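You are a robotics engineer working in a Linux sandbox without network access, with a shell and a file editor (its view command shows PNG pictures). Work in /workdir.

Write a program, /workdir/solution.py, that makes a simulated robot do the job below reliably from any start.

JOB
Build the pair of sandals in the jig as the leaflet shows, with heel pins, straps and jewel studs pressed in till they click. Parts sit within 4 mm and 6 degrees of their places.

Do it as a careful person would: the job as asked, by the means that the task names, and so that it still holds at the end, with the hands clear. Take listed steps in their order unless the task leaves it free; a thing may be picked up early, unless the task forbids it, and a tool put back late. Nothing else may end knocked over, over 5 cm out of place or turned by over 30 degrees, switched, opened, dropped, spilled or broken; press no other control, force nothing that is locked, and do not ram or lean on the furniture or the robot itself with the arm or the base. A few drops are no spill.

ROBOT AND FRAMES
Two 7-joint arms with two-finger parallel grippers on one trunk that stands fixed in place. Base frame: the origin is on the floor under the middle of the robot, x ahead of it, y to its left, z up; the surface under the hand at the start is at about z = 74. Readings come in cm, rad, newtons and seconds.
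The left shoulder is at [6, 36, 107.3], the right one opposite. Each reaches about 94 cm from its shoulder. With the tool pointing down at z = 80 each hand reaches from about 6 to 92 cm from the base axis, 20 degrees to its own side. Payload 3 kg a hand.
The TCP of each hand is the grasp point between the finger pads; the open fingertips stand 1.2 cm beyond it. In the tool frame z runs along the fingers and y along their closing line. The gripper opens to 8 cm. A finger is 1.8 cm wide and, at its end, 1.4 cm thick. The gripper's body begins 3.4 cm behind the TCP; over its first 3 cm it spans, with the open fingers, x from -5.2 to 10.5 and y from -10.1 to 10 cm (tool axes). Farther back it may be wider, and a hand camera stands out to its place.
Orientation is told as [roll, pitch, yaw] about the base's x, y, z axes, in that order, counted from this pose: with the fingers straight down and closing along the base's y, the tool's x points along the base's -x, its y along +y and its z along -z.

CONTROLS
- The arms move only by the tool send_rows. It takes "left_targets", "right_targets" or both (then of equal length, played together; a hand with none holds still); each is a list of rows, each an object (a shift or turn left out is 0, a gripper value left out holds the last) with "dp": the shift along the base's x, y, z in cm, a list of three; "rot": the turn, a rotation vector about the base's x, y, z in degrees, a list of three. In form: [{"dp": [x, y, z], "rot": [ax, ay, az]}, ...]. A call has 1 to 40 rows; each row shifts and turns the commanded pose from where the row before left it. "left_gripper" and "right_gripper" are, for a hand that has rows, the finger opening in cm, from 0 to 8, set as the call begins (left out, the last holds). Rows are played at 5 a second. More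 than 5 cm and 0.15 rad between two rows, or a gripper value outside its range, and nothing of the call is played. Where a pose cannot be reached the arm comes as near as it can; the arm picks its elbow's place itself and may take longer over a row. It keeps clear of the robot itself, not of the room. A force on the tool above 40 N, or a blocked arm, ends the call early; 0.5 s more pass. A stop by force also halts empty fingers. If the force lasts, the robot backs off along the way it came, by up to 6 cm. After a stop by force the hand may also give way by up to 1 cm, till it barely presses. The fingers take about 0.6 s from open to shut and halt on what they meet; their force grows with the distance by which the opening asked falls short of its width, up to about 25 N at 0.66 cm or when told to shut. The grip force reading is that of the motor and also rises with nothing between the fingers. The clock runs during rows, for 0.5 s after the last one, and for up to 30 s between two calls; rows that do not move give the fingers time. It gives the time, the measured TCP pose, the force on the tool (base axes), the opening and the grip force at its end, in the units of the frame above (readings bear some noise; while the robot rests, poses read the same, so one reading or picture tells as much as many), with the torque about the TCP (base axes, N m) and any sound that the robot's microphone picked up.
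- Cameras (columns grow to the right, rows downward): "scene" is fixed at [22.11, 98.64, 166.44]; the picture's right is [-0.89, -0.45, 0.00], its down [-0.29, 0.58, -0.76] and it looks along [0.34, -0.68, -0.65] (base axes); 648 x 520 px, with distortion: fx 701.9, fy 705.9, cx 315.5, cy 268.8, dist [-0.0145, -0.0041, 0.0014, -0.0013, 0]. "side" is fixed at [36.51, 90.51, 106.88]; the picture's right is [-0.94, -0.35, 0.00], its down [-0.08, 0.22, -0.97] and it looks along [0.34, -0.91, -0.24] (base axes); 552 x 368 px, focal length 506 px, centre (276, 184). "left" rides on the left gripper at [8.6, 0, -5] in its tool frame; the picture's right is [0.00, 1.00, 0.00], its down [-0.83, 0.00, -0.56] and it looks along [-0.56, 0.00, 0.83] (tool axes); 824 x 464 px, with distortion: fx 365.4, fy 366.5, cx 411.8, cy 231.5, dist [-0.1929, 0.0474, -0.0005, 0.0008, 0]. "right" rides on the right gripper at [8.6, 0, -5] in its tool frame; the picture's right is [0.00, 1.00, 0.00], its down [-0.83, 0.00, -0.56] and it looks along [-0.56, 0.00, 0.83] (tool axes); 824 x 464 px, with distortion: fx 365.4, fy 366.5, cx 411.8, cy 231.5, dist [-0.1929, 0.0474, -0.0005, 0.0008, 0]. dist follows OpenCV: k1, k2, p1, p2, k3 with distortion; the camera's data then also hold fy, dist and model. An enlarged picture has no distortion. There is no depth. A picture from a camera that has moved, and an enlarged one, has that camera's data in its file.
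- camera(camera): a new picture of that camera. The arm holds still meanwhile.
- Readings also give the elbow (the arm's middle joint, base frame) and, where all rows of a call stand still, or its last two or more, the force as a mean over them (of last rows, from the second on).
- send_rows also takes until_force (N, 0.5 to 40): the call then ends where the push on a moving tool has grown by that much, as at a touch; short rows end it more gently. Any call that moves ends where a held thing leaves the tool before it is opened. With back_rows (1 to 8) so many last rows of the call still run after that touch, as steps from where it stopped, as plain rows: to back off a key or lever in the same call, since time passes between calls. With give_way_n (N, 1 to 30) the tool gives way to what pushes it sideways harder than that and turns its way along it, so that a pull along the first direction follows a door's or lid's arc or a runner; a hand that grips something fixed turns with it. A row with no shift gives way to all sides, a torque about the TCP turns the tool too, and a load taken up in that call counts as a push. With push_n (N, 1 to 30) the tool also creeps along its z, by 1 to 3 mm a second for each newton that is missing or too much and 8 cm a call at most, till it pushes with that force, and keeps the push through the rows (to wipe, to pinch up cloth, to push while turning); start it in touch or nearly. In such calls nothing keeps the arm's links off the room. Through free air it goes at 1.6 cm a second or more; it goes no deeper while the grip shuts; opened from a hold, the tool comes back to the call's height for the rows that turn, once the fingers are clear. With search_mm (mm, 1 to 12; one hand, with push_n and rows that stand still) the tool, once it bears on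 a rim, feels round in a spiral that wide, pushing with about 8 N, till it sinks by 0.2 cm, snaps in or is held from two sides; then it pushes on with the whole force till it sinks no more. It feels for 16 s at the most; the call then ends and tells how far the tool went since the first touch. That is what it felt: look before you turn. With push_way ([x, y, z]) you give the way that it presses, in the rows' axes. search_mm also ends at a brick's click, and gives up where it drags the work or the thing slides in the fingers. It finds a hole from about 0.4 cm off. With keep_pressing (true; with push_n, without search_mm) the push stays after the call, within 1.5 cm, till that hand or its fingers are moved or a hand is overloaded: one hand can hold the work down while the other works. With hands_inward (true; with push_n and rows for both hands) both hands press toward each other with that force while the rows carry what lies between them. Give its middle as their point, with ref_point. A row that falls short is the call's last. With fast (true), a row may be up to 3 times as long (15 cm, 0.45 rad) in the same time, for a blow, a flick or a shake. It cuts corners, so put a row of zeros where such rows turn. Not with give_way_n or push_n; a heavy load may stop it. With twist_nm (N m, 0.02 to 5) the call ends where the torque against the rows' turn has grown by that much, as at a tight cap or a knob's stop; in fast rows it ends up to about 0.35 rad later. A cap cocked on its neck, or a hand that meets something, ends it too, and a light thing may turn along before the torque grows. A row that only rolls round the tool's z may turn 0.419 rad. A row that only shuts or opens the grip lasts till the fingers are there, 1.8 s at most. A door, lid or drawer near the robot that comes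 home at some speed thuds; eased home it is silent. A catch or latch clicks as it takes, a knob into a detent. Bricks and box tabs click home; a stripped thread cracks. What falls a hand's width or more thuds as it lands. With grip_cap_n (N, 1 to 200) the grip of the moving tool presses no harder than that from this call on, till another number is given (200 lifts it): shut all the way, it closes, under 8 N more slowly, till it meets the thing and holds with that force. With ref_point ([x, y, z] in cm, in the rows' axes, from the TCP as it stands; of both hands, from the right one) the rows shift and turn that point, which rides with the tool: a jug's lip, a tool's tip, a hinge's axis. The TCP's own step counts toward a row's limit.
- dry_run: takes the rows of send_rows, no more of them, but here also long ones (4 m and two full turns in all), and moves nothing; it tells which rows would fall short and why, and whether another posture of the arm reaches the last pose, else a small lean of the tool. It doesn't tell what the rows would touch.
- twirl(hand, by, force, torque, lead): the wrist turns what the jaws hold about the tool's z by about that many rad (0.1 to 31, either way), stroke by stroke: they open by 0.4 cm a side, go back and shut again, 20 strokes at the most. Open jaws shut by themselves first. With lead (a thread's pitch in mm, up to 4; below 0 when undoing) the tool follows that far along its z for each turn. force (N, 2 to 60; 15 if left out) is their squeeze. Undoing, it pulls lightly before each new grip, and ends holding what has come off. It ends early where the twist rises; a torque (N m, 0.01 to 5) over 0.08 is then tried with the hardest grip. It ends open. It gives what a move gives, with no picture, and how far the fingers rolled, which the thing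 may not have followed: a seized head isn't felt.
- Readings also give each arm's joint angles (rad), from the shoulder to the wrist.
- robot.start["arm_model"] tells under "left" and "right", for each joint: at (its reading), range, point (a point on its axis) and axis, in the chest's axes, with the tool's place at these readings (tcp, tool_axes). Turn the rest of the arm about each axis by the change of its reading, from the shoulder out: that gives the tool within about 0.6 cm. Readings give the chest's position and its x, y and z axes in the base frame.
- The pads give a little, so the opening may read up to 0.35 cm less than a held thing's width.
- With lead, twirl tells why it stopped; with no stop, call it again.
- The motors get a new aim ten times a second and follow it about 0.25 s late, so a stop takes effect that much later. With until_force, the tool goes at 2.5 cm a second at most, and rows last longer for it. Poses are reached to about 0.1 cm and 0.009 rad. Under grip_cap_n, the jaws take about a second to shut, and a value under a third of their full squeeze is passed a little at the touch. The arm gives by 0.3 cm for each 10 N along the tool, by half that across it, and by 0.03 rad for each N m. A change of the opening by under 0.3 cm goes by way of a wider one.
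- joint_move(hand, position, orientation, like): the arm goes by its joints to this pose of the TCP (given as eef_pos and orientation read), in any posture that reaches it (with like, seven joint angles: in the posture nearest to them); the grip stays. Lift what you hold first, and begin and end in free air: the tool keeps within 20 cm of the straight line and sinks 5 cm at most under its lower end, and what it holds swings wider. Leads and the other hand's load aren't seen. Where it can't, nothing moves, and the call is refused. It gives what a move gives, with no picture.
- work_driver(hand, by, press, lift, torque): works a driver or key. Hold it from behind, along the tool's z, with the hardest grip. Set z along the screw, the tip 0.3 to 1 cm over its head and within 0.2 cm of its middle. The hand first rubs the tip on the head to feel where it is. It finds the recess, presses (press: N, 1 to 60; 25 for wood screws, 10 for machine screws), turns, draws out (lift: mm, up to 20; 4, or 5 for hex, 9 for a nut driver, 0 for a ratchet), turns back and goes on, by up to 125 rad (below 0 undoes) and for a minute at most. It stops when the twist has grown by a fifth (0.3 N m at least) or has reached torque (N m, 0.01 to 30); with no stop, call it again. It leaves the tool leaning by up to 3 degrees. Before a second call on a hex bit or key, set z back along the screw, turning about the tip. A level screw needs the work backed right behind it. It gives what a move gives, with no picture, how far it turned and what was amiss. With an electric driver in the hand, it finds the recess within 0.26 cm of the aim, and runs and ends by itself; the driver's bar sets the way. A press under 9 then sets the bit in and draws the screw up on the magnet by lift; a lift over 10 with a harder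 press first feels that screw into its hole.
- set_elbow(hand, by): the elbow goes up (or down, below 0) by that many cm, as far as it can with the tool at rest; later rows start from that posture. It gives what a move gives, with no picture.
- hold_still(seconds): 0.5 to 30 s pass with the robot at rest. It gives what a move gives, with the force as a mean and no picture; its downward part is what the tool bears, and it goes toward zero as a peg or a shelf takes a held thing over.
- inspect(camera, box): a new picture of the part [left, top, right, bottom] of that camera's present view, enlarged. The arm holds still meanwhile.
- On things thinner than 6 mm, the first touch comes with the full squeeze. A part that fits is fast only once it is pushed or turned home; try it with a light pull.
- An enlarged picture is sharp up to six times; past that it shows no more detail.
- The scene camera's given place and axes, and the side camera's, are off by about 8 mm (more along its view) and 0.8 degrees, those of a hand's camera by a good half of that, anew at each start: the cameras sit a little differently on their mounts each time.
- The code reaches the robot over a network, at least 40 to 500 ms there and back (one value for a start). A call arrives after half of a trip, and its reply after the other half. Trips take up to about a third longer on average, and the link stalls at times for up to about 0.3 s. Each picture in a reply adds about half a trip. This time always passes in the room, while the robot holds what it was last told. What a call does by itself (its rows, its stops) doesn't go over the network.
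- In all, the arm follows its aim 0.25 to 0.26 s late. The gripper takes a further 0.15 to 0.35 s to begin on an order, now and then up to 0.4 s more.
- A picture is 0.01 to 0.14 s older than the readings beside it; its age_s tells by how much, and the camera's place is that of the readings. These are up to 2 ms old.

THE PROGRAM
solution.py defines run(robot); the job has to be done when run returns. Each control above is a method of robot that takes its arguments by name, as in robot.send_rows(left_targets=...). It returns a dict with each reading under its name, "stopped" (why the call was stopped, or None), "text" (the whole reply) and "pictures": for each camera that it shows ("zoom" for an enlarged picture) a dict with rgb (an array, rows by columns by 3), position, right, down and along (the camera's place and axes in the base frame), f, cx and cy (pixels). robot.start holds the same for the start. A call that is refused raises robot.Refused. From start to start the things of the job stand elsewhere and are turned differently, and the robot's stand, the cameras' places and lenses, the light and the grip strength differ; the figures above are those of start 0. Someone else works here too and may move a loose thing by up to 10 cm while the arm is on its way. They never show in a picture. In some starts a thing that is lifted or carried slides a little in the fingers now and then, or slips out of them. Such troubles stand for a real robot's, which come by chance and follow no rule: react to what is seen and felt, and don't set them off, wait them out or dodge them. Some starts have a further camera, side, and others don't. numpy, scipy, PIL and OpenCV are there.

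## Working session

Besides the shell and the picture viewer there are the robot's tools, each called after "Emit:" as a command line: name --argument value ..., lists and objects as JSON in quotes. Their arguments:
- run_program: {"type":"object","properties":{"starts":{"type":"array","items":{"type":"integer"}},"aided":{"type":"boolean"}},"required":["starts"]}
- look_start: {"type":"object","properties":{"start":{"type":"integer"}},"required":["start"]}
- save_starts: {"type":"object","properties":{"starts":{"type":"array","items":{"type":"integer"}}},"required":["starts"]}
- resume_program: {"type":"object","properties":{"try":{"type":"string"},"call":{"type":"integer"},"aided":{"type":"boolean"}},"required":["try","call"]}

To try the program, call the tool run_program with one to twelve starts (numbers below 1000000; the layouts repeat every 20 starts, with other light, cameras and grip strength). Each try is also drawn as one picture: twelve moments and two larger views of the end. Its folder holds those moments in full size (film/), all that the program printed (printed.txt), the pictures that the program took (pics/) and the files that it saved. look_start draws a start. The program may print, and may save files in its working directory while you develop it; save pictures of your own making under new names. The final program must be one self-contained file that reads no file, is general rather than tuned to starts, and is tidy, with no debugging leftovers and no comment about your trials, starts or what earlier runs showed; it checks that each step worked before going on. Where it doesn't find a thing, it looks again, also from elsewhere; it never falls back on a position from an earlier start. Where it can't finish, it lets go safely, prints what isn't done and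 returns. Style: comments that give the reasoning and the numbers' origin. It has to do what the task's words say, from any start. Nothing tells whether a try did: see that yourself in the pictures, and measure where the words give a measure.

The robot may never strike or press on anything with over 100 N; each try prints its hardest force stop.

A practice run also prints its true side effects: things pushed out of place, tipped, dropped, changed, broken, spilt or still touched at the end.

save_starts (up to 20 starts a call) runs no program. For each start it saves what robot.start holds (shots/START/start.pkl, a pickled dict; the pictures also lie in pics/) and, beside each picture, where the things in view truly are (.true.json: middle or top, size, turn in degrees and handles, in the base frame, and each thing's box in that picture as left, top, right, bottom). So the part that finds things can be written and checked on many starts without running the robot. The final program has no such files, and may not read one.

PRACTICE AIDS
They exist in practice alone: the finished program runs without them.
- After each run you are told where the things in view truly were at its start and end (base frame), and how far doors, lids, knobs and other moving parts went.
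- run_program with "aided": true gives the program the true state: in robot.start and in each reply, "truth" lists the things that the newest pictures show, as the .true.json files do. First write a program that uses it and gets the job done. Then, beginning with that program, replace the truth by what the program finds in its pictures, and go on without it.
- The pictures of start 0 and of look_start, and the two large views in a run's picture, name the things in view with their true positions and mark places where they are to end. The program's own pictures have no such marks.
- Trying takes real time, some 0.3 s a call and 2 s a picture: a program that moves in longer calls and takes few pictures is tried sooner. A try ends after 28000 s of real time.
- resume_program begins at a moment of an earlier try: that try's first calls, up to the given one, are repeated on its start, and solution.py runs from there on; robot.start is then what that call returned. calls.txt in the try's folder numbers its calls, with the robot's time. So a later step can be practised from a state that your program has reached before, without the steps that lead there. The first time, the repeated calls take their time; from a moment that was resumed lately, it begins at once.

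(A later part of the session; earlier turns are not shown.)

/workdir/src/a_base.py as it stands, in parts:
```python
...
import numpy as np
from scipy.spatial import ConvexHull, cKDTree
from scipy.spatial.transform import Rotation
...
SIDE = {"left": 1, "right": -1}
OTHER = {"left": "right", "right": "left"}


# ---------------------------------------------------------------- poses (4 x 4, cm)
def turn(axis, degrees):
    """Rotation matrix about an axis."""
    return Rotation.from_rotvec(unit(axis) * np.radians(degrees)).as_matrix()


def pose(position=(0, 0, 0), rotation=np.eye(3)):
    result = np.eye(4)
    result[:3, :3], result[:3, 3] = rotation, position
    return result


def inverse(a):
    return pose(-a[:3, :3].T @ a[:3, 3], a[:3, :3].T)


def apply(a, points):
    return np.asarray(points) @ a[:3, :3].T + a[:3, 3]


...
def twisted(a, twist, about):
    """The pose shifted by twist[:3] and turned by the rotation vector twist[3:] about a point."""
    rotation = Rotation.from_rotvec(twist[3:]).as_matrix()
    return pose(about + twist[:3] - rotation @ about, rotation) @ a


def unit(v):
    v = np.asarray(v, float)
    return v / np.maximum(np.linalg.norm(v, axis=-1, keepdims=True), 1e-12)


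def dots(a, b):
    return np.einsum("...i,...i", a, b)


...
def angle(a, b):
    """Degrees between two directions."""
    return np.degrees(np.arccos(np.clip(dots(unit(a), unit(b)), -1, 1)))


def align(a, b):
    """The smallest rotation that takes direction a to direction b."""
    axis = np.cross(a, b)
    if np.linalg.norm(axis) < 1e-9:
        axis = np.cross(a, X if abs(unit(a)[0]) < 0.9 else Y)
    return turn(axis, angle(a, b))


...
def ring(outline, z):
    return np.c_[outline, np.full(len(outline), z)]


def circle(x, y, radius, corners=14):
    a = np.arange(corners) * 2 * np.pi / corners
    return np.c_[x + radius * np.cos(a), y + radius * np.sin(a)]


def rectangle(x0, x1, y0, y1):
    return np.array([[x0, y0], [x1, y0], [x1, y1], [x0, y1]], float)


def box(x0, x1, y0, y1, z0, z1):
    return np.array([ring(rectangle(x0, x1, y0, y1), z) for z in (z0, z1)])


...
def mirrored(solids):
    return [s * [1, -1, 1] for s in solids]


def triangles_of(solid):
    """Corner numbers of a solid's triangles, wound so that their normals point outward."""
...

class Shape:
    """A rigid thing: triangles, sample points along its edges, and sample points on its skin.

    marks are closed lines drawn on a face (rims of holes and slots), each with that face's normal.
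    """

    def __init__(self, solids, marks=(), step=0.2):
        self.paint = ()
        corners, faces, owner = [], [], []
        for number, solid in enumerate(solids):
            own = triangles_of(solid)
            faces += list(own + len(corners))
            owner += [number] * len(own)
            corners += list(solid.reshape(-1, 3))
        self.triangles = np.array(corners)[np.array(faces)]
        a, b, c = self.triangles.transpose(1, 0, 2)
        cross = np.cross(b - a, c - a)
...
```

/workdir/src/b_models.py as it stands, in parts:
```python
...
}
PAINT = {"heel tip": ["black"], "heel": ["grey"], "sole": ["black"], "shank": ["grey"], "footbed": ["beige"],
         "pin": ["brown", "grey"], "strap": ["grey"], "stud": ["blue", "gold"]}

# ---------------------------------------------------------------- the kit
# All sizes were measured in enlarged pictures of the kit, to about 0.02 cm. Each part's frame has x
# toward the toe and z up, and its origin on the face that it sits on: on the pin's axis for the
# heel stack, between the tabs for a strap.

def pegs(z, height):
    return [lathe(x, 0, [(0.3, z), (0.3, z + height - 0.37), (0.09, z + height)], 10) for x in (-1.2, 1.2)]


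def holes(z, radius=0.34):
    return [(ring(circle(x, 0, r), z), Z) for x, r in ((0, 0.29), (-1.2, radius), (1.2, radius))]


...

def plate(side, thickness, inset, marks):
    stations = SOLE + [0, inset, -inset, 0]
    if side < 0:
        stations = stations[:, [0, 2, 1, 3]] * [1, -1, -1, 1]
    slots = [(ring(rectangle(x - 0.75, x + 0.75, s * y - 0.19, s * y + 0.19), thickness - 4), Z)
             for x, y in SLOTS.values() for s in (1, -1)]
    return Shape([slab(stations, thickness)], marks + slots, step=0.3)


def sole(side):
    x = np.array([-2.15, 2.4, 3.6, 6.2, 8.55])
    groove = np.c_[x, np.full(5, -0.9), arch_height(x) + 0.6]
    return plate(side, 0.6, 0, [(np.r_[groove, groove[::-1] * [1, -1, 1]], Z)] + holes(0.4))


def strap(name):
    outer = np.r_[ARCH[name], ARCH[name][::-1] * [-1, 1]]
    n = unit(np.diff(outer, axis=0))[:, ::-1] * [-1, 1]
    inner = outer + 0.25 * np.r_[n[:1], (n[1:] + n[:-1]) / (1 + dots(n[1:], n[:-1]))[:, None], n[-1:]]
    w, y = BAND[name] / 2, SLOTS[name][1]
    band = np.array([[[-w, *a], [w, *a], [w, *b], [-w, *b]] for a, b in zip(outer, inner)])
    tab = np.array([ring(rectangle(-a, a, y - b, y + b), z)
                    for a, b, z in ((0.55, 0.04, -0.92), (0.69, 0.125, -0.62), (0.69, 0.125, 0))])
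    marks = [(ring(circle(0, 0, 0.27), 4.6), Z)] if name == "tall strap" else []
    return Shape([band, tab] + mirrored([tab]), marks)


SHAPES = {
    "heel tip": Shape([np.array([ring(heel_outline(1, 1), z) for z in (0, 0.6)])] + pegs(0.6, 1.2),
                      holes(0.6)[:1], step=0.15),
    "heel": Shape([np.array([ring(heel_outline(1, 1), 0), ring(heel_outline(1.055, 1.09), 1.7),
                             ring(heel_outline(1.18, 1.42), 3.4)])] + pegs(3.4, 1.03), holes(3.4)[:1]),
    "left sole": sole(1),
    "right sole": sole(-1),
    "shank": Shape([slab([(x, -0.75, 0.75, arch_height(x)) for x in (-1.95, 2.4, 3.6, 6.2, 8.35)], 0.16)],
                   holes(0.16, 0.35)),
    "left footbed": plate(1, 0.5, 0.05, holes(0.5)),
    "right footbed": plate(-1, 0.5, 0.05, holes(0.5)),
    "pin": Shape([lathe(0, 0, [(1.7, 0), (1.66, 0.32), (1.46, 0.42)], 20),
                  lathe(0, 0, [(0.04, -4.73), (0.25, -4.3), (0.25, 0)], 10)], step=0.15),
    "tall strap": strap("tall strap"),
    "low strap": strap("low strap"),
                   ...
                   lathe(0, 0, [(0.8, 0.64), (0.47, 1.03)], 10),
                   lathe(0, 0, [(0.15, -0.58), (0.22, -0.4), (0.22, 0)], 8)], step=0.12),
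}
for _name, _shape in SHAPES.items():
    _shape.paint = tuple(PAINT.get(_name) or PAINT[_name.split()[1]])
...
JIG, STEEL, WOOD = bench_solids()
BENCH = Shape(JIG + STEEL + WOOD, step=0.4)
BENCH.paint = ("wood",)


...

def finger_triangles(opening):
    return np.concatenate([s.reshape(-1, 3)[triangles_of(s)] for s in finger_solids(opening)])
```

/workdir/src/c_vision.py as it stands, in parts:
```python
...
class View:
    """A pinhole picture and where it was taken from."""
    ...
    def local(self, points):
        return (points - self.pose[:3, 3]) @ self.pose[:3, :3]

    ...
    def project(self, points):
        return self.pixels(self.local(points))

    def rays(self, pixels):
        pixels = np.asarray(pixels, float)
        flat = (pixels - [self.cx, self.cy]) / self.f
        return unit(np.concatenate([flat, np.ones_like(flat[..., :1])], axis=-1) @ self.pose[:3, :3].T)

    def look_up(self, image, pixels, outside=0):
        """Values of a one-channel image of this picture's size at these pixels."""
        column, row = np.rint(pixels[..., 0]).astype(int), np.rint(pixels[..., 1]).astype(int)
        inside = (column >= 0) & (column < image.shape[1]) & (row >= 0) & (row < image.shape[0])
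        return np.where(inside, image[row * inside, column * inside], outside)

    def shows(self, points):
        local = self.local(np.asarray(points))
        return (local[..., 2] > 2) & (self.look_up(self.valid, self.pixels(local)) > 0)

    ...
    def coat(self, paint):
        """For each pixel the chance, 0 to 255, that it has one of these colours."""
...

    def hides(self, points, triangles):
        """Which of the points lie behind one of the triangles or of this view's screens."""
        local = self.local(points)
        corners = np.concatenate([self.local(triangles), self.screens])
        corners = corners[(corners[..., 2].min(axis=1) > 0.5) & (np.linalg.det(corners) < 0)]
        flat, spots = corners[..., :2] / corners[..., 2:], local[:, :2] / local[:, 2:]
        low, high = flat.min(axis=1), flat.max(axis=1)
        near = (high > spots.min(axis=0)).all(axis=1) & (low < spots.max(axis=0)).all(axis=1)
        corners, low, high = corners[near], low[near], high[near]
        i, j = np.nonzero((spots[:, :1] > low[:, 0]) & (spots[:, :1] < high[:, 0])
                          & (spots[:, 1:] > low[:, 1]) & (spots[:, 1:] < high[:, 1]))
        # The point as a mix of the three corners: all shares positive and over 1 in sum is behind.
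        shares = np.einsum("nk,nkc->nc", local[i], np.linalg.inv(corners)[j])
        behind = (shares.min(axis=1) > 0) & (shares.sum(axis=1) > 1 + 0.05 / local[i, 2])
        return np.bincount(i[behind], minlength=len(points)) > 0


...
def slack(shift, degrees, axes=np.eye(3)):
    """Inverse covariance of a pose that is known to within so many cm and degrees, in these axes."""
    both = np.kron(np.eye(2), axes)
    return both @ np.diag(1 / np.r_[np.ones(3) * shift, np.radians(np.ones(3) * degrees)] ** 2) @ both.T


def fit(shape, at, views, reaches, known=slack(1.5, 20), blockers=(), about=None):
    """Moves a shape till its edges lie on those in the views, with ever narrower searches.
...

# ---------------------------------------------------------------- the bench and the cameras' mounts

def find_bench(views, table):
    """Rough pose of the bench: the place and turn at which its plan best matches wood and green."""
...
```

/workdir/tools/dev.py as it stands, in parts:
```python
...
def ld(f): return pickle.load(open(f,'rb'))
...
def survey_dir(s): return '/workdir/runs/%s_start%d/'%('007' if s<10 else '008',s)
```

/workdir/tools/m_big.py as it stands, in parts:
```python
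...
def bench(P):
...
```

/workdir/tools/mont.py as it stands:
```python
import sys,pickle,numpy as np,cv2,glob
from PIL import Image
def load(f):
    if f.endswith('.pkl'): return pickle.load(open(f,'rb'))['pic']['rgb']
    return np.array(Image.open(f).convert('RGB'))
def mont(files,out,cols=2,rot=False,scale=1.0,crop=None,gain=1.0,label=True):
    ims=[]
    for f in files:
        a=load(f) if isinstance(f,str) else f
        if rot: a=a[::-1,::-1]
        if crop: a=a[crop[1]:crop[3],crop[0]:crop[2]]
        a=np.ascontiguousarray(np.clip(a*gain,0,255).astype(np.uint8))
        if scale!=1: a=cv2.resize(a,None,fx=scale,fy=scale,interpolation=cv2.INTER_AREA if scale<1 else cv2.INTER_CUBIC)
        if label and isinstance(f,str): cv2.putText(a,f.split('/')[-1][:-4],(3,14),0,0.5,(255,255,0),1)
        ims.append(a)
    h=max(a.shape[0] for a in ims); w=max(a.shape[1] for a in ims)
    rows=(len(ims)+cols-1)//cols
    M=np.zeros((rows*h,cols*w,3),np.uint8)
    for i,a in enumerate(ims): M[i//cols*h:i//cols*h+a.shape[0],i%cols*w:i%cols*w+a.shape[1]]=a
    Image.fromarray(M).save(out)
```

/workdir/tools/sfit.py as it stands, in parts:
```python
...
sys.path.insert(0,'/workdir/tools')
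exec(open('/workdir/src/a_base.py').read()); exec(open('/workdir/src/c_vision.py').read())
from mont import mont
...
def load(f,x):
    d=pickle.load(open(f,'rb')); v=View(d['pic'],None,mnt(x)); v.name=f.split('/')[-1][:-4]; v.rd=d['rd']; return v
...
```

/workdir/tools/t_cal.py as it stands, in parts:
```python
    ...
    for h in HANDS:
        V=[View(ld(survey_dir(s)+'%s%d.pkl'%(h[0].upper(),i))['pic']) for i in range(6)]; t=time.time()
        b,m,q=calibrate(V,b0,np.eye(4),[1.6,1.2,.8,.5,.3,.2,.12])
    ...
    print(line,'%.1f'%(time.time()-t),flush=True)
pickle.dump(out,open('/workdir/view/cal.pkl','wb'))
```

```bash
cd /workdir/tools && cat >> dev.py <<'EOF'
_cal=ld('/workdir/view/cal.pkl') if os.path.exists('/workdir/view/cal.pkl') else {}
def survey(s):
    V=[]
    for h in HANDS:
        b,m=_cal[s,h]
        for i in range(6):
            v=View(ld(survey_dir(s)+'%s%d.pkl'%(h[0].upper(),i))['pic'],h,m); v.name='%s%d'%(h[0].upper(),i)
            v.screens=v.local(apply(v.told@inverse(CAMERA),finger_triangles(8))); v.pose=inverse(b)@v.pose; V.append(v)
    return V
def ortho(v,xr,yr,z=0,res=.08,step=5):
    x=np.arange(xr[1],xr[0],-res); y=np.arange(yr[1],yr[0],-res); XX,YY=np.meshgrid(x,y,indexing='ij')
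    P=np.stack([XX,YY,0*XX+z],-1); uv=v.project(P).astype(np.float32)
    a=np.clip(cv2.remap(v.rgb,uv[...,0],uv[...,1],cv2.INTER_LINEAR)*1.2*v.shows(P)[...,None],0,255).astype(np.uint8); g=a.copy()
    for t in np.arange(np.ceil(xr[0]/step)*step,xr[1],step):
        c=int((xr[1]-t)/res); cv2.line(g,(0,c),(len(y),c),(255,0,255),1); cv2.putText(a,'%g'%t,(2,c),0,.4,(255,255,0),1)
    for t in np.arange(np.ceil(yr[0]/step)*step,yr[1],step):
        c=int((yr[1]-t)/res); cv2.line(g,(c,0),(c,len(x)),(255,0,255),1); cv2.putText(a,'%g'%t,(c+2,12),0,.4,(255,255,0),1)
    return cv2.addWeighted(a,.7,g,.3,0)
EOF
cat > /tmp/o.py <<'EOF'
import sys; sys.path.insert(0,'/workdir/tools')
from dev import *
V=survey(10); V3=survey(3)
mont([ortho(V[2],(-8,55),(15,75),res=.1),ortho(V[5],(-8,55),(15,75),res=.1),ortho(V3[5],(-8,55),(15,75),res=.1),ortho(V[9],(-8,55),(-75,-15),res=.1),ortho(V[11],(-8,55),(-75,-15),res=.1),ortho(V[10],(-8,55),(-75,-15),res=.1)],'/workdir/view/a.png',3)
EOF
python3 /tmp/o.py
```

```text
(no output)
```

View /workdir/view/a.png

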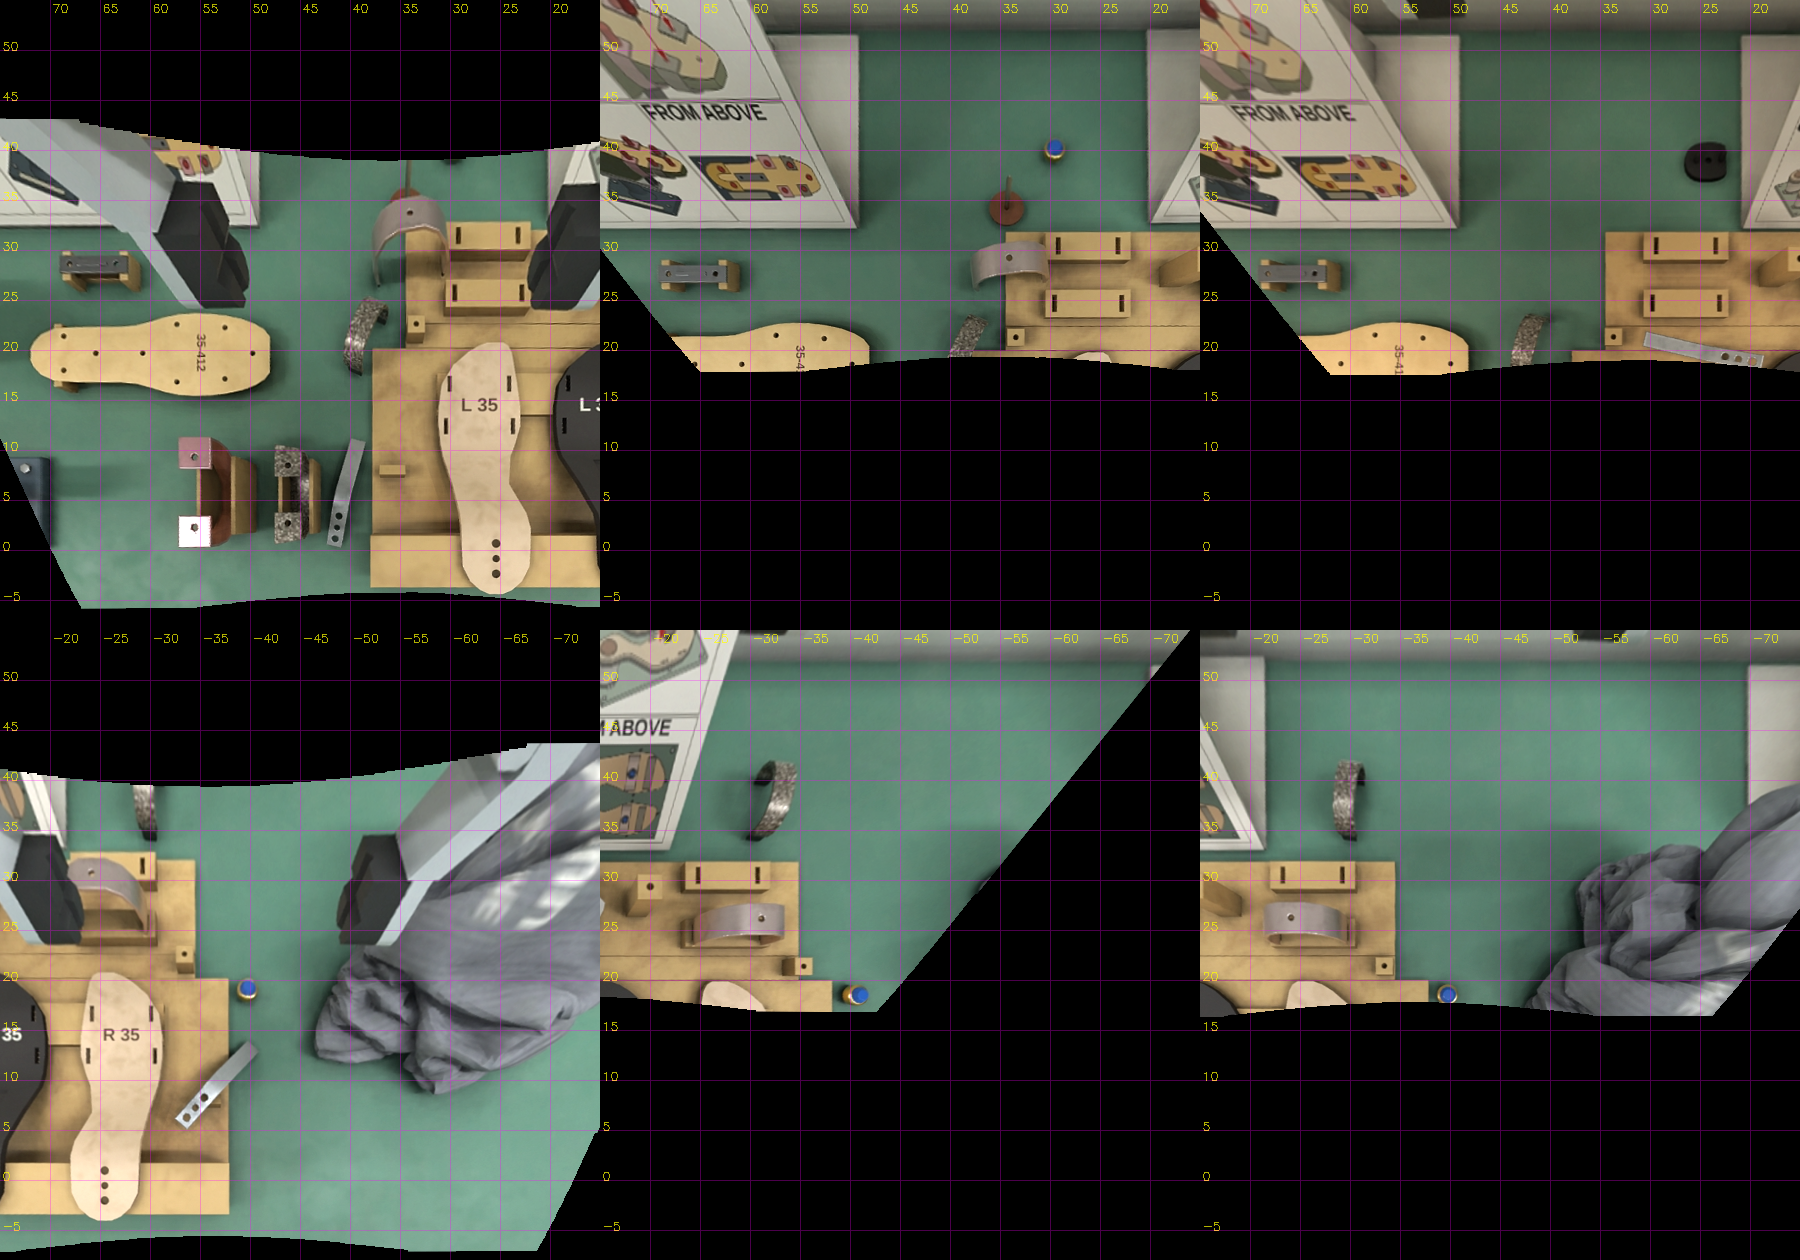

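```bash
cd /workdir/tools && cat > /tmp/o.py <<'EOF'
import sys; sys.path.insert(0,'/workdir/tools')
from dev import *
def tri(V,box_):
    sift=cv2.SIFT_create(4000,contrastThreshold=0.01); F=[sift.detectAndCompute(cv2.cvtColor(v.rgb,cv2.COLOR_RGB2GRAY),v.valid) for v in V]; P=[]
    for i,j in itertools.combinations(range(len(V)),2):
        m=[(a.queryIdx,a.trainIdx) for a,b in cv2.BFMatcher().knnMatch(F[i][1],F[j][1],k=2) if a.distance<.75*b.distance]
        if not m: continue
        a,b=np.array(m).T; d1=V[i].rays([F[i][0][k].pt for k in a]); d2=V[j].rays([F[j][0][k].pt for k in b]); c1,c2=V[i].pose[:3,3],V[j].pose[:3,3]
        n=np.cross(d1,d2); nn=np.linalg.norm(n,axis=1); e=n@(c2-c1)/nn; t=dots(np.cross(c2-c1,d2),n)/nn**2
        P.append((c1+d1*t[:,None])[(np.abs(e)<.12)&(nn>.15)&(t>12)])
    return np.vstack(P)
A=[]
for s in (0,3,10,12,7,15):
    V=survey(s); st=ld('/workdir/shots/%d/start.pkl'%s)
    for h in HANDS:
        b,m=_cal[s,h] if False else ld('/workdir/view/cal.pkl')[s,h]; v=View(st['pictures'][h],h,m); v.pose=inverse(b)@v.pose; V.append(v)
    P=tri(V,None); A.append(P)
    L=P[(np.abs(P[:,1])<19)&(P[:,0]>32)&(P[:,0]<50)&(P[:,2]>1)]
    for _ in range(5): c=np.polyfit(L[:,2],L[:,0],1); r=np.abs(np.polyval(c,L[:,2])-L[:,0]); L=L[r<max(.15,np.percentile(r,80))]
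    print(s,'leaflet x=%.2f+%.3f z'%(c[1],c[0]),len(L),L[:,2].max().round(1))
P=np.vstack(A)
for sg in (1,-1):
    print('y:',*['%5d'%(sg*y) for y in range(40,76,3)])
    for x in range(36,-8,-4):
        row=[]
        for y in range(40,76,3):
            z=P[(P[:,0]>=x)&(P[:,0]<x+4)&(sg*P[:,1]>=y)&(sg*P[:,1]<y+3),2]; row.append('%5.1f'%np.percentile(z,90) if len(z)>2 else '    .')
        print('%2d'%x,*row)
v=V[-2]; 
EOF
python3 /tmp/o.py
```

```text
0 leaflet x=31.65+0.575 z 571 16.1
3 leaflet x=31.66+0.575 z 646 18.1
10 leaflet x=32.34+0.576 z 566 16.0
12 leaflet x=31.60+0.576 z 588 17.4
7 leaflet x=31.64+0.577 z 821 18.1
15 leaflet x=32.23+0.578 z 615 18.0
y:    40    43    46    49    52    55    58    61    64    67    70    73
36     .     .     .     .  10.9  11.6  12.3     .  12.5  12.4     .     .
32   3.9     .     .   4.6   5.4   4.9   5.6   6.2   5.9   6.4   4.7   4.7
28   3.9     .     .     .     .     .     .   1.6     .     .     .     .
24   0.9     .     .     .     .     .     .   1.5   1.4     .     .     .
20   5.9     .   1.6   1.7   1.8   1.7     .     .     .     .     .     .
16   3.9     .   1.8   1.7   1.8   1.7   1.7     .     .     .     .     .
12   1.1     .     .     .     .     .     .     .     .     .     .     .
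 8   2.6   4.6     .     .     .     .     .     .     .     .     .     .
 4     .   4.5     .   6.2     .     .     .     .     .   1.1     .     .
 0   2.3   4.5     .     .     .     .     .     .     .     .     .     .
-4     .     .     .     .     .     .     .     .     .     .     .     .
y:   -40   -43   -46   -49   -52   -55   -58   -61   -64   -67   -70   -73
36     .     .     .     .     .     .     .     .     .     .     .     .
32     .     .     .     .     .     .     .     .     .     .     .     .
28     .     .     .     .     .     .     .     .     .     .     .     .
24     .     .     .     .     .     .     .     .     .     .     .     .
20   3.9   3.9     .     .     .     .     .     .     .     .     .     .
16   1.1     .   4.1   5.6  10.9     .     .     .     .     .     .     .
12     .   1.3   3.6   4.0   7.3   7.6   9.6   8.9     .     .     .     .
 8     .     .     .   1.1   4.5   5.0   7.1     .     .     .     .     .
 4     .     .     .     .     .     .     .     .     .     .     .     .
 0   1.3   1.1     .     .     .     .     .     .     .     .     .     .
-4     .   0.5     .     .     .     .     .     .     .     .     .     .
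```

```bash
cd /workdir && python3 - <<'EOF'
s=open('src/b_models.py').read()
i=s.index('PAINT = {'); j=s.index('\n\n\n# ---------------------------------------------------------------- the kit')
s=s[:i].rstrip('\n')+s[j:]
i=s.index('for _name, _shape in SHAPES'); j=s.index('\n\n# ---------------------------------------------------------------- the bench')
s=s[:i]+s[j:]
s=s.replace('def plate(side, thickness, inset, marks):','def plate(side, thickness, inset, marks, colour):').replace('marks + slots, step=0.3)','marks + slots, [colour], step=0.3)')
s=s.replace('+ holes(0.4))','+ holes(0.4), "black")').replace('holes(0.5))','holes(0.5), "beige")')
s=s.replace('mirrored([tab]), marks)','mirrored([tab]), marks, ["grey", "black", "black"], symmetry=2)')
s=s.replace('holes(0.6)[:1], step=0.15)','holes(0.6)[:1], ["black"] * 3, step=0.15)').replace('pegs(3.4, 1.03), holes(3.4)[:1]),','pegs(3.4, 1.03),\n                  holes(3.4)[:1], ["grey", "black", "black"]),')
s=s.replace('holes(0.16, 0.35)),','holes(0.16, 0.35), ["grey"]),')
s=s.replace('(0.25, 0)], 10)], step=0.15)','(0.25, 0)], 10)],\n                 colours=["brown", "grey"], step=0.15, symmetry=ROUND)')
s=s.replace('(0.22, 0)], 8)], step=0.12)','(0.22, 0)], 8)],\n                  colours=["gold", "blue", "gold"], step=0.12, symmetry=ROUND)')
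s=s.replace('''BENCH = Shape(JIG + STEEL + WOOD, step=0.4)
BENCH.paint = ("wood",)
''','''BENCH = Shape(JIG + STEEL + WOOD, colours=["wood"], step=0.4)


def leaflet(y0, y1):
    """A leaflet on its stand: 29 cm high, leaning back by 30 degrees."""
    return np.array([ring(rectangle(x, 52, y0, y1), z) for x, z in ((31.5, 0), (48.2, 29))])


# What stands round the racks and has to be left alone: the leaflets, the holders and the wooden sole
# of another kit on the left, and a heap of cloth on the right.
CLUTTER = [leaflet(-21, 21), leaflet(49, 90), leaflet(-110, -69),
           box(1, 10.5, 43, 48, 0, 4.7), box(0.5, 11, 48, 58, 0, 6.4), box(15, 24, 46.8, 72, 0, 2),
           box(11, 22, -51, -46.3, 0, 4.5), box(8, 34, -85, -51, 0, 12)]
''')
open('src/b_models.py','w').write(s)
s=open('src/a_base.py').read()
s=s.replace('''    def __init__(self, solids, marks=(), step=0.2):
        self.paint = ()
''','''    def __init__(self, solids, marks=(), colours=(), step=0.2, symmetry=1):
        self.solids, self.colours, self.symmetry = solids, colours, symmetry
        self.paint = tuple(sorted(set(colours)))
''').replace('''each with that face's normal.
''','''each with that face's normal.
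    colours names one colour for each solid. symmetry counts the turns about z that look alike.
''').replace('''OTHER = {"left": "right", "right": "left"}
''','''OTHER = {"left": "right", "right": "left"}
ROUND = 360     # the symmetry of a turned part
''').replace('''class Shape:''','''def mesh(solids):
    return np.concatenate([s.reshape(-1, 3)[triangles_of(s)] for s in solids])


class Shape:''')
open('src/a_base.py','w').write(s)
s=open('src/b_models.py').read()
i=s.index('\n\ndef finger_triangles'); s=s[:i]
open('src/b_models.py','w').write(s)
s=open('src/c_vision.py').read()
s=s.replace('''    def hides(self''','''    def depths(self, triangles):
        """Depth of the nearest of these triangles and the screens, for every third pixel."""
        nearness = np.full((self.valid.shape[0] // 3 + 1, self.valid.shape[1] // 3 + 1), 1e-3, np.float32)
        corners = np.concatenate([self.local(triangles), self.screens])
        rows, columns = np.indices(nearness.shape, np.float32) * 3
        for triangle in corners[(corners[..., 2].min(axis=1) > 0.5) & (np.linalg.det(corners) < -1e-6)]:
            spots = np.rint(self.pixels(triangle) / 3).astype(np.int32)
            low, high = np.maximum(spots.min(axis=0), 0), np.maximum(spots.max(axis=0) + 1, 0)
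            window = np.s_[low[1]:high[1], low[0]:high[0]]
            if nearness[window].size:
                inside = cv2.fillConvexPoly(np.zeros(nearness[window].shape, np.uint8), spots - low, 1)
                a, b, c = np.linalg.solve(triangle, np.ones(3))
                plane = (a * (columns[window] - self.cx) + b * (rows[window] - self.cy)) / self.f + c
                nearness[window] = np.maximum(nearness[window], np.minimum(plane, 1 / triangle[:, 2].min()) * inside)
        return 1 / nearness

    def hides(self''')
open('src/c_vision.py','w').write(s)
EOF
sed -i 's/finger_triangles(8)/mesh(finger_solids(8))/' tools/dev.py
cat > src/d_search.py <<'EOF'


# ---------------------------------------------------------------- finding loose parts

FIXED = mesh(JIG + WOOD + CLUTTER)
HUES = ("black", "beige", "grey", "brown", "blue", "gold")


class Ground:
    """Height of the highest thing at each spot of the table, in cells of 0.2 cm."""

    CELL, CORNER, SIZE = 0.2, np.array([-40.0, -70.0]), (480, 700)

    def __init__(self, solids, points=()):
        self.heights = np.zeros(self.SIZE, np.float32)
        for solid in sorted(solids, key=lambda s: s[-1, 0, 2]):
            cv2.fillConvexPoly(self.heights, self.cells(solid[0])[:, ::-1].astype(np.int32), float(solid[-1, 0, 2]))
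        for cloud in points:
            np.maximum.at(self.heights, tuple(self.cells(cloud).T), cloud[:, 2])

    def cells(self, points):
        return np.clip(np.rint((points[..., :2] - self.CORNER) / self.CELL).astype(int), 0, np.array(self.SIZE) - 1)

    def at(self, points, within=0):
        """The greatest height within so many cm of each point, or the least if within is negative."""
        size = 2 * int(abs(within) / self.CELL) + 1
        heights = (cv2.dilate if within > 0 else cv2.erode)(self.heights, np.ones((size, size)))
        cells = self.cells(points)
        return heights[cells[..., 0], cells[..., 1]]


def stances(shape):
    """The ways in which a part can rest, as rotations from upright; upright itself comes first.

    It rests on a face of its hull if tipping it 2 degrees in any way lifts its middle.
    """
    corners = shape.hull - shape.skin.mean(axis=0)
    downs = [-Z]
    for down in sorted(ConvexHull(corners).equations[:, :3], key=lambda d: (corners @ d).max()):
        tipped = unit(down + 0.035 * ring(circle(0, 0, 1, 8), 0) @ align(Z, down).T)
        if (corners @ tipped.T).max(axis=0).min() > (corners @ down).max():
            if shape.symmetry == ROUND:
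                down = np.array([np.hypot(*down[:2]), 0, down[2]])
            twins = [down, down * [-1, -1, 1]][:shape.symmetry]
            if min(angle(twin, downs).min() for twin in twins) > (12 if shape.radius > 5 else 30):
                downs.append(down)
    return [align(down, -Z) for down in downs]


class Template:
    """What the colour volume should hold round a part in one stance, measured from its anchor.

    Mostly the faces that look upward count: the steep ones of a shiny part mirror the bench. A fringe
    beside the part has to lack its colour, so that it doesn't match inside something larger.
    """

    def __init__(self, shape, stance, count):
        skin = shape.skin @ stance.T
        hues = np.array([HUES.index(c) for c in shape.colours])[shape.skin_solid]
        up = (shape.skin_normal @ stance.T)[:, 2]
        weight = np.cumsum(np.maximum(up + 0.25, 0) ** 2)
        inner = np.searchsorted(weight, (np.arange(count) + 0.5) / count * weight[-1])
        main = inner[hues[inner] == np.bincount(hues[inner]).argmax()]
        anchor = main[np.linalg.norm(skin[main] - skin[main].mean(axis=0), axis=1).argmin()]
        around = (skin[inner][:, None] + ring(circle(0, 0, 0.9, 6), 0)).reshape(-1, 3)
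        outer = np.nonzero(cKDTree(skin[:, :2]).query(around[:, :2])[0] > 0.55)[0]
        outer = outer[np.linspace(0, len(outer) - 1, count // 2).astype(int)]
        self.points = np.r_[skin[inner], around[outer]] - skin[anchor]
        self.hues = np.r_[hues[inner], hues[inner[outer // 6]]]
        self.weights = np.r_[np.full(count, 1 / count), np.full(len(outer), -0.5 / len(outer))].astype(np.float32)
        self.hue, self.height = hues[anchor], skin[anchor, 2] - skin[:, 2].min()
        self.part = pose(-skin[anchor], stance)


STANCES = {name: stances(shape) for name, shape in SHAPES.items()}
TEMPLATES = {name: [(Template(shape, s, 36), Template(shape, s, 140)) for s in STANCES[name]]
             for name, shape in SHAPES.items()}


class Volume:
    """For each colour and each spot over the table: 1 if all views show that colour there, -1 if all
    show bare bench. Another part's colour counts as 0, for that part may only stand in front."""

    CELL = 0.35

    def __init__(self, views, low, high, blockers):
        self.low = np.array(low, np.float32)
        self.size = np.ceil((np.array(high) - low) / self.CELL).astype(int)
        self.spots = np.indices(self.size, np.float32).reshape(3, -1).T * np.float32(self.CELL) + self.low
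        total, count = np.zeros((len(self.spots), len(HUES)), np.float32), np.zeros(len(self.spots), np.float32)
        for view in views:
            local = (self.spots - np.float32(view.pose[:3, 3])) @ np.float32(view.pose[:3, :3])
            pixels = local[:, :2] / np.maximum(local[:, 2:], 2) * np.float32(view.f) + np.float32([view.cx, view.cy])
            index = np.nonzero((pixels > 0).all(axis=1) & (pixels < np.array(view.valid.shape[::-1]) - 1).all(axis=1))[0]
            column, row = np.rint(pixels[index]).astype(np.int32).T
            depth = local[index, 2]
            clear = (depth > 6) & (depth < view.depths(blockers)[row // 3, column // 3] + 0.6) & (view.valid[row, column] > 0)
            index, row, column = index[clear], row[clear], column[clear]
            bare = view.coat(("green", "wood")).astype(np.float32)
            votes = np.stack([view.coat((hue,)) - bare for hue in HUES], axis=-1)
            worth = np.minimum(30 / depth[clear], 1.2)      # a far view is coarse
            total[index] += votes[row, column] * worth[:, None]
            count[index] += worth
        self.values = (total / 255 / np.maximum(count, 1.5)[:, None]).T.reshape(len(HUES), *self.size).copy()

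    def cells(self, points):
        return np.clip(np.rint((points - self.low) / self.CELL).astype(np.int32), 0, self.size - 1)

    def match(self, template, rotations, anchors):
        x, y, z = np.moveaxis(self.cells(template.points @ np.swapaxes(rotations, -1, -2) + anchors[..., None, :]), -1, 0)
        return self.values[template.hues, x, y, z] @ template.weights

    def explain(self, points):
        """Takes out the colours that a found part accounts for."""
        taken = np.zeros(self.size, bool)
        taken[tuple(self.cells(points).T)] = True
        taken = ndimage.binary_dilation(taken, iterations=2)
        self.values[:, taken] = np.minimum(self.values[:, taken], -0.2)

    def guesses(self, name, ground, most):
        """Likely poses of a part: every turn of every stance at every spot of its colour, then refined."""
        shape, rough = SHAPES[name], []
        seeds = {}
        for coarse, fine in TEMPLATES[name]:
            if coarse.hue not in seeds:
                values = self.values[coarse.hue]
                index = np.nonzero(((values > 0.2) & (values > ndimage.maximum_filter(values, 3) - 0.25)).ravel())[0]
                index = index[np.argsort(-values.ravel()[index])]
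                spots = self.spots[index]
                spots = spots[np.unique(np.floor(spots / (1.0 if shape.radius > 8 else 0.7)), axis=0, return_index=True)[1]]
                seeds[coarse.hue] = spots, ground.at(spots, min(shape.radius, 6))
            spots, under = seeds[coarse.hue]
            give = 0.5 + 0.2 * shape.radius
            spots = spots[(spots[:, 2] > coarse.height - give) & (spots[:, 2] < coarse.height + under + give)]
            if not len(spots):
                continue
            upright = abs(coarse.part[2, 2]) > 0.99
            span = 360 / shape.symmetry if upright else 360
            turns = np.array([turn(Z, a) for a in np.arange(0, span, min(30, 90 / shape.radius))])
            scores = np.array([self.match(coarse, t, spots) for t in turns])
            for flat in np.argsort(-scores.ravel())[:150]:
                t, s = np.unravel_index(flat, scores.shape)
                rough.append((scores[t, s], pose(spots[s], turns[t]), fine))
        random, refined = np.random.default_rng(0), []
        for _, at, template in distinct(shape, rough, 1.3, 3 * most, lambda g: g[1] @ g[2].part):
            for size in (1, 0.8, 0.6, 0.45, 0.3):
                steps = random.normal(size=(90, 6)) * size * np.r_[0.3, 0.3, 0.3, [min(0.2, 0.9 / shape.radius)] * 3]
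                scores = self.match(template, Rotation.from_rotvec(steps[:, 3:]).as_matrix() @ at[:3, :3], at[:3, 3] + steps[:, :3])
                best = np.argsort(-scores)[:8]
                at = twisted(at, steps[best].mean(axis=0), at[:3, 3])
            refined.append((scores[best].mean(), at @ template.part))
        return distinct(shape, [g for g in refined if g[0] > 0.25], 0.7, most)


def apart(shape, a, b):
    """How far, in the mean, a part's corners lie apart in two poses; turns that look alike don't count."""
    if shape.symmetry == ROUND:
        axis = np.outer([-1, 1], Z) * shape.radius + shape.centre
        return np.linalg.norm(apply(a, axis) - apply(b, axis), axis=1).mean()
    twins = [shape.hull, shape.hull * [-1, -1, 1]][:shape.symmetry]
    return min(np.linalg.norm(apply(a, shape.hull) - apply(b, twin), axis=1).mean() for twin in twins)


def distinct(shape, guesses, distance, most, pose_of=lambda guess: guess[1]):
    kept = []
    for guess in sorted(guesses, key=lambda g: -g[0]):
        if len(kept) < most and all(apart(shape, pose_of(guess), pose_of(k)) > distance for k in kept):
            kept.append(guess)
    return kept


def painted(shape, at, views, blockers):
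    """The share of a part's visible, upward faces that the views show in the part's own colours."""
    shown = weight = 0.0
    some = np.s_[::max(1, len(shape.skin) // 150)]
    normals = shape.skin_normal[some] @ at[:3, :3].T
    points = apply(at, shape.skin[some]) + 0.03 * normals
    for view in views:
        facing = dots(normals, unit(view.pose[:3, 3] - points))
        index = np.nonzero((facing > 0.2) & view.shows(points))[0]
        if len(index):
            index = index[~view.hides(points[index], np.concatenate([apply(at, shape.triangles), *blockers]))]
            worth = facing[index] * np.maximum(normals[index, 2] + 0.25, 0.1) ** 2
            shown += worth @ view.look_up(view.coat(shape.paint), view.project(points[index])) / 255
            weight += worth.sum()
    return shown / max(weight, 1e-6)


def best_views(shape, at, views, blockers, most):
    """The views that show most of a part, and largest."""
    points = apply(at, shape.skin[::max(1, len(shape.skin) // 24)]) + 0.15 * Z
    worth = []
    for view in views:
        shown = points[view.shows(points)]
        clear = (~view.hides(shown, np.concatenate(blockers))).sum() / len(points) if len(shown) else 0
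        worth.append(clear ** 2 * min(view.f / np.linalg.norm(points[0] - view.pose[:3, 3]), 40) * (clear > 0.3))
    return [views[i] for i in np.argsort(worth)[::-1][:most] if worth[i] > 0]
EOF
sed -i 's/^from scipy.spatial import ConvexHull/from scipy import ndimage\nfrom scipy.spatial import ConvexHull/' src/a_base.py
cat >> tools/dev.py <<'EOF'
TN={'heel tip':'heel tip','pegged heel':'heel','left slotted sole':'left sole','right slotted sole':'right sole','bent shank':'shank','left footbed':'left footbed','right footbed':'right footbed','padded heel pin':'pin','tall silver strap':'tall strap','low glitter strap':'low strap','jewel stud':'stud'}
Y0=[2,-3,7,12,-3,7,7,2,12,7,-3,7,7,2,-3,-3,12,7,7,7]
def truth(s):
    seen={}
    for f in sorted(glob.glob(f'/workdir/shots/{s}/pics/*.true.json')+glob.glob(f'/workdir/shots/{s+20}/pics/*.true.json')):
        for t in json.load(open(f))['things']: seen[t['name'],tuple(np.round(t['centre'][:2]))]=(TN[t['name']],np.array(t['centre'])-[52.6,Y0[s%20],74],t['yaw'],t['tilt'])
    return list(seen.values())
EOF
cat > tools/t_det.py <<'EOF'
from dev import *
for n in SHAPES: print(n,[int(round(angle(s@Z,Z))) for s in STANCES[n]])
for s in map(int,sys.argv[1:]):
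    V=survey(s); T=truth(s); t=time.time()
    vol=Volume(V,(-20,-48,0),(47,48,8),FIXED); g=Ground(JIG+STEEL+WOOD); print('vol',time.time()-t)
    for n in SHAPES:
        t=time.time(); G=vol.guesses(n,g,4); t1=time.time()-t; sh=SHAPES[n]; line=''
        for sc,at in G:
            vs=best_views(sh,at,V,[FIXED],4); a,q,vis=fit(sh,at,vs,[.8,.5,.3,.2,.12],slack(.6,15),[FIXED]); c=apply(a,sh.centre)
            d=min([np.linalg.norm(c-x[1]) for x in T if x[0]==n] or [99])
            line+=' | %.2f e%.2f c%.2f n%d d%.1f t%d'%(sc,q,painted(sh,a,vs,[FIXED]),len(vs),d,angle(a[:3,2],Z))
        print('%-13s %.1f %.1f'%(n,t1,time.time()-t-t1),line)
EOF
cd tools && python3 t_det.py 0 2
```

```text
heel tip [0, 145, 145, 180, 130, 90, 90, 104, 90]
heel [0, 85, 78, 78, 157, 157, 83, 80, 80, 125, 145]
left sole [0, 167, 17, 126, 124, 106, 106, 62, 90, 90, 76]
right sole [0, 167, 17, 124, 126, 106, 106, 62, 90, 90, 76]
shank [0, 148, 167, 90, 90, 18]
left footbed [0, 167, 17, 126, 124, 106, 62, 106, 90, 90, 76]
right footbed [0, 167, 17, 124, 126, 106, 62, 106, 90, 90, 76]
pin [0, 180, 72]
tall strap [0, 90, 180]
low strap [0, 90, 180]
stud [0, 180, 138, 35, 89]
vol 6.274702310562134
heel tip      2.0 0.6  | 1.28 e0.88 c0.88 n4 d0.0 t1 | 1.28 e0.46 c0.82 n4 d0.1 t9 | 1.27 e0.88 c0.86 n4 d0.0 t0 | 1.26 e0.48 c0.80 n4 d0.1 t10
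heel          4.5 0.4  | 1.33 e0.78 c0.95 n4 d0.1 t0 | 1.31 e0.61 c0.85 n4 d0.6 t2 | 1.29 e0.32 c0.95 n4 d0.1 t3 | 1.28 e0.32 c0.97 n4 d0.2 t4
left sole     14.1 0.9  | 1.04 e0.64 c0.78 n4 d24.0 t0 | 0.82 e0.26 c0.78 n4 d1.1 t173 | 0.81 e0.26 c0.76 n4 d1.7 t160 | 0.79 e0.33 c0.84 n4 d3.4 t178
right sole    12.6 0.9  | 1.07 e0.87 c0.82 n4 d0.0 t0 | 0.92 e0.37 c0.84 n4 d24.1 t165 | 0.92 e0.40 c0.85 n4 d24.1 t162 | 0.89 e0.35 c0.86 n4 d24.4 t166
shank         8.1 0.9  | 1.33 e0.82 c0.94 n4 d0.0 t18 | 1.29 e0.63 c0.93 n4 d0.0 t18 | 1.24 e0.94 c0.85 n3 d0.1 t5 | 1.22 e0.62 c0.94 n4 d0.0 t18
left footbed  10.9 0.8  | 1.32 e0.87 c0.93 n4 d0.1 t0 | 1.13 e0.54 c0.87 n4 d55.2 t1 | 1.05 e0.35 c0.88 n4 d55.2 t4 | 0.95 e0.46 c0.95 n4 d0.5 t2
right footbed 12.8 1.1  | 1.23 e0.85 c0.88 n4 d0.1 t0 | 1.08 e0.66 c0.86 n4 d0.3 t2 | 1.02 e0.67 c0.86 n4 d0.3 t2 | 1.01 e0.45 c0.88 n4 d55.3 t3
pin           0.4 0.8  | 0.91 e0.81 c0.69 n4 d0.3 t72 | 0.86 e0.81 c0.85 n4 d0.1 t71 | 0.78 e0.34 c0.84 n4 d4.5 t137 | 0.65 e0.24 c0.76 n4 d2.5 t146
tall strap    2.5 0.9  | 0.92 e0.43 c0.94 n4 d28.2 t154 | 0.90 e0.64 c0.55 n3 d0.2 t10 | 0.90 e0.33 c0.95 n4 d32.7 t154 | 0.87 e0.41 c0.94 n4 d23.7 t154
low strap     1.8 0.5  | 0.93 e0.00 c0.00 n0 d30.0 t14 | 0.92 e0.36 c0.77 n3 d28.7 t20 | 0.92 e0.92 c0.98 n4 d23.9 t27 | 0.90 e0.66 c0.98 n4 d28.3 t26
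stud          0.5 0.5  | 0.80 e0.67 c0.56 n4 d0.2 t12 | 0.69 e0.56 c0.65 n4 d0.2 t105 | 0.50 e0.46 c0.24 n4 d79.4 t58 | 0.48 e0.00 c0.00 n0 d23.8 t75
vol 8.80505657196045
heel tip      2.8 1.2  | 1.29 e0.92 c0.90 n4 d0.0 t1 | 1.28 e0.32 c0.86 n4 d0.2 t15 | 1.27 e0.89 c0.85 n4 d1.3 t179 | 1.26 e0.39 c0.85 n4 d0.3 t2
heel          8.8 0.8  | 1.33 e0.73 c0.99 n4 d0.0 t1 | 1.31 e0.33 c0.99 n4 d0.3 t1 | 1.29 e0.35 c0.93 n4 d0.2 t2 | 1.28 e0.43 c0.97 n4 d0.3 t1
left sole     13.0 0.9  | 1.24 e0.89 c0.85 n4 d0.0 t0 | 1.14 e0.89 c0.85 n4 d0.0 t0 | 0.98 e0.33 c0.75 n4 d1.1 t1 | 0.88 e0.20 c0.78 n4 d20.8 t6
right sole    13.6 0.9  | 0.93 e0.86 c0.86 n4 d0.1 t20 | 0.82 e0.36 c0.74 n4 d21.0 t5 | 0.71 e0.25 c0.82 n4 d3.4 t166 | 0.68 e0.35 c0.82 n4 d2.0 t23
shank         9.3 0.6  | 1.01 e0.49 c0.96 n4 d47.7 t142 | 1.01 e0.57 c0.96 n4 d30.6 t128 | 1.01 e0.65 c0.95 n4 d45.6 t29 | 1.00 e0.45 c0.97 n4 d34.2 t138
left footbed  13.1 1.0  | 1.33 e0.82 c0.94 n4 d0.1 t0 | 1.15 e0.56 c0.92 n4 d55.2 t0 | 1.10 e0.73 c0.93 n4 d0.1 t1 | 1.07 e0.33 c0.91 n4 d55.3 t2
right footbed 16.5 0.9  | 1.27 e0.86 c0.92 n4 d0.1 t0 | 1.18 e0.63 c0.91 n4 d0.3 t2 | 1.11 e0.62 c0.91 n4 d0.3 t2 | 1.06 e0.63 c0.90 n4 d0.3 t2
pin           0.3 0.7  | 0.86 e0.82 c0.64 n4 d0.0 t79 | 0.74 e0.77 c0.74 n4 d0.1 t75 | 0.56 e0.23 c0.58 n4 d2.8 t159 | 0.47 e0.19 c0.31 n4 d4.3 t138
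tall strap    2.6 0.9  | 0.92 e0.41 c0.93 n4 d36.1 t153 | 0.88 e0.32 c0.96 n4 d39.7 t153 | 0.87 e0.35 c0.94 n4 d37.7 t153 | 0.87 e0.33 c0.94 n4 d39.7 t153
low strap     2.3 0.5  | 0.92 e0.58 c0.97 n4 d19.3 t30 | 0.92 e1.00 c0.98 n4 d17.9 t28 | 0.90 e0.00 c0.00 n0 d17.0 t14 | 0.89 e0.27 c0.90 n4 d40.8 t22
stud          0.7 1.0  | 0.63 e0.00 c0.00 n0 d15.1 t71 | 0.62 e0.54 c0.63 n4 d71.9 t127 | 0.60 e0.58 c0.72 n4 d0.3 t36 | 0.59 e0.66 c0.65 n4 d0.1 t140
```

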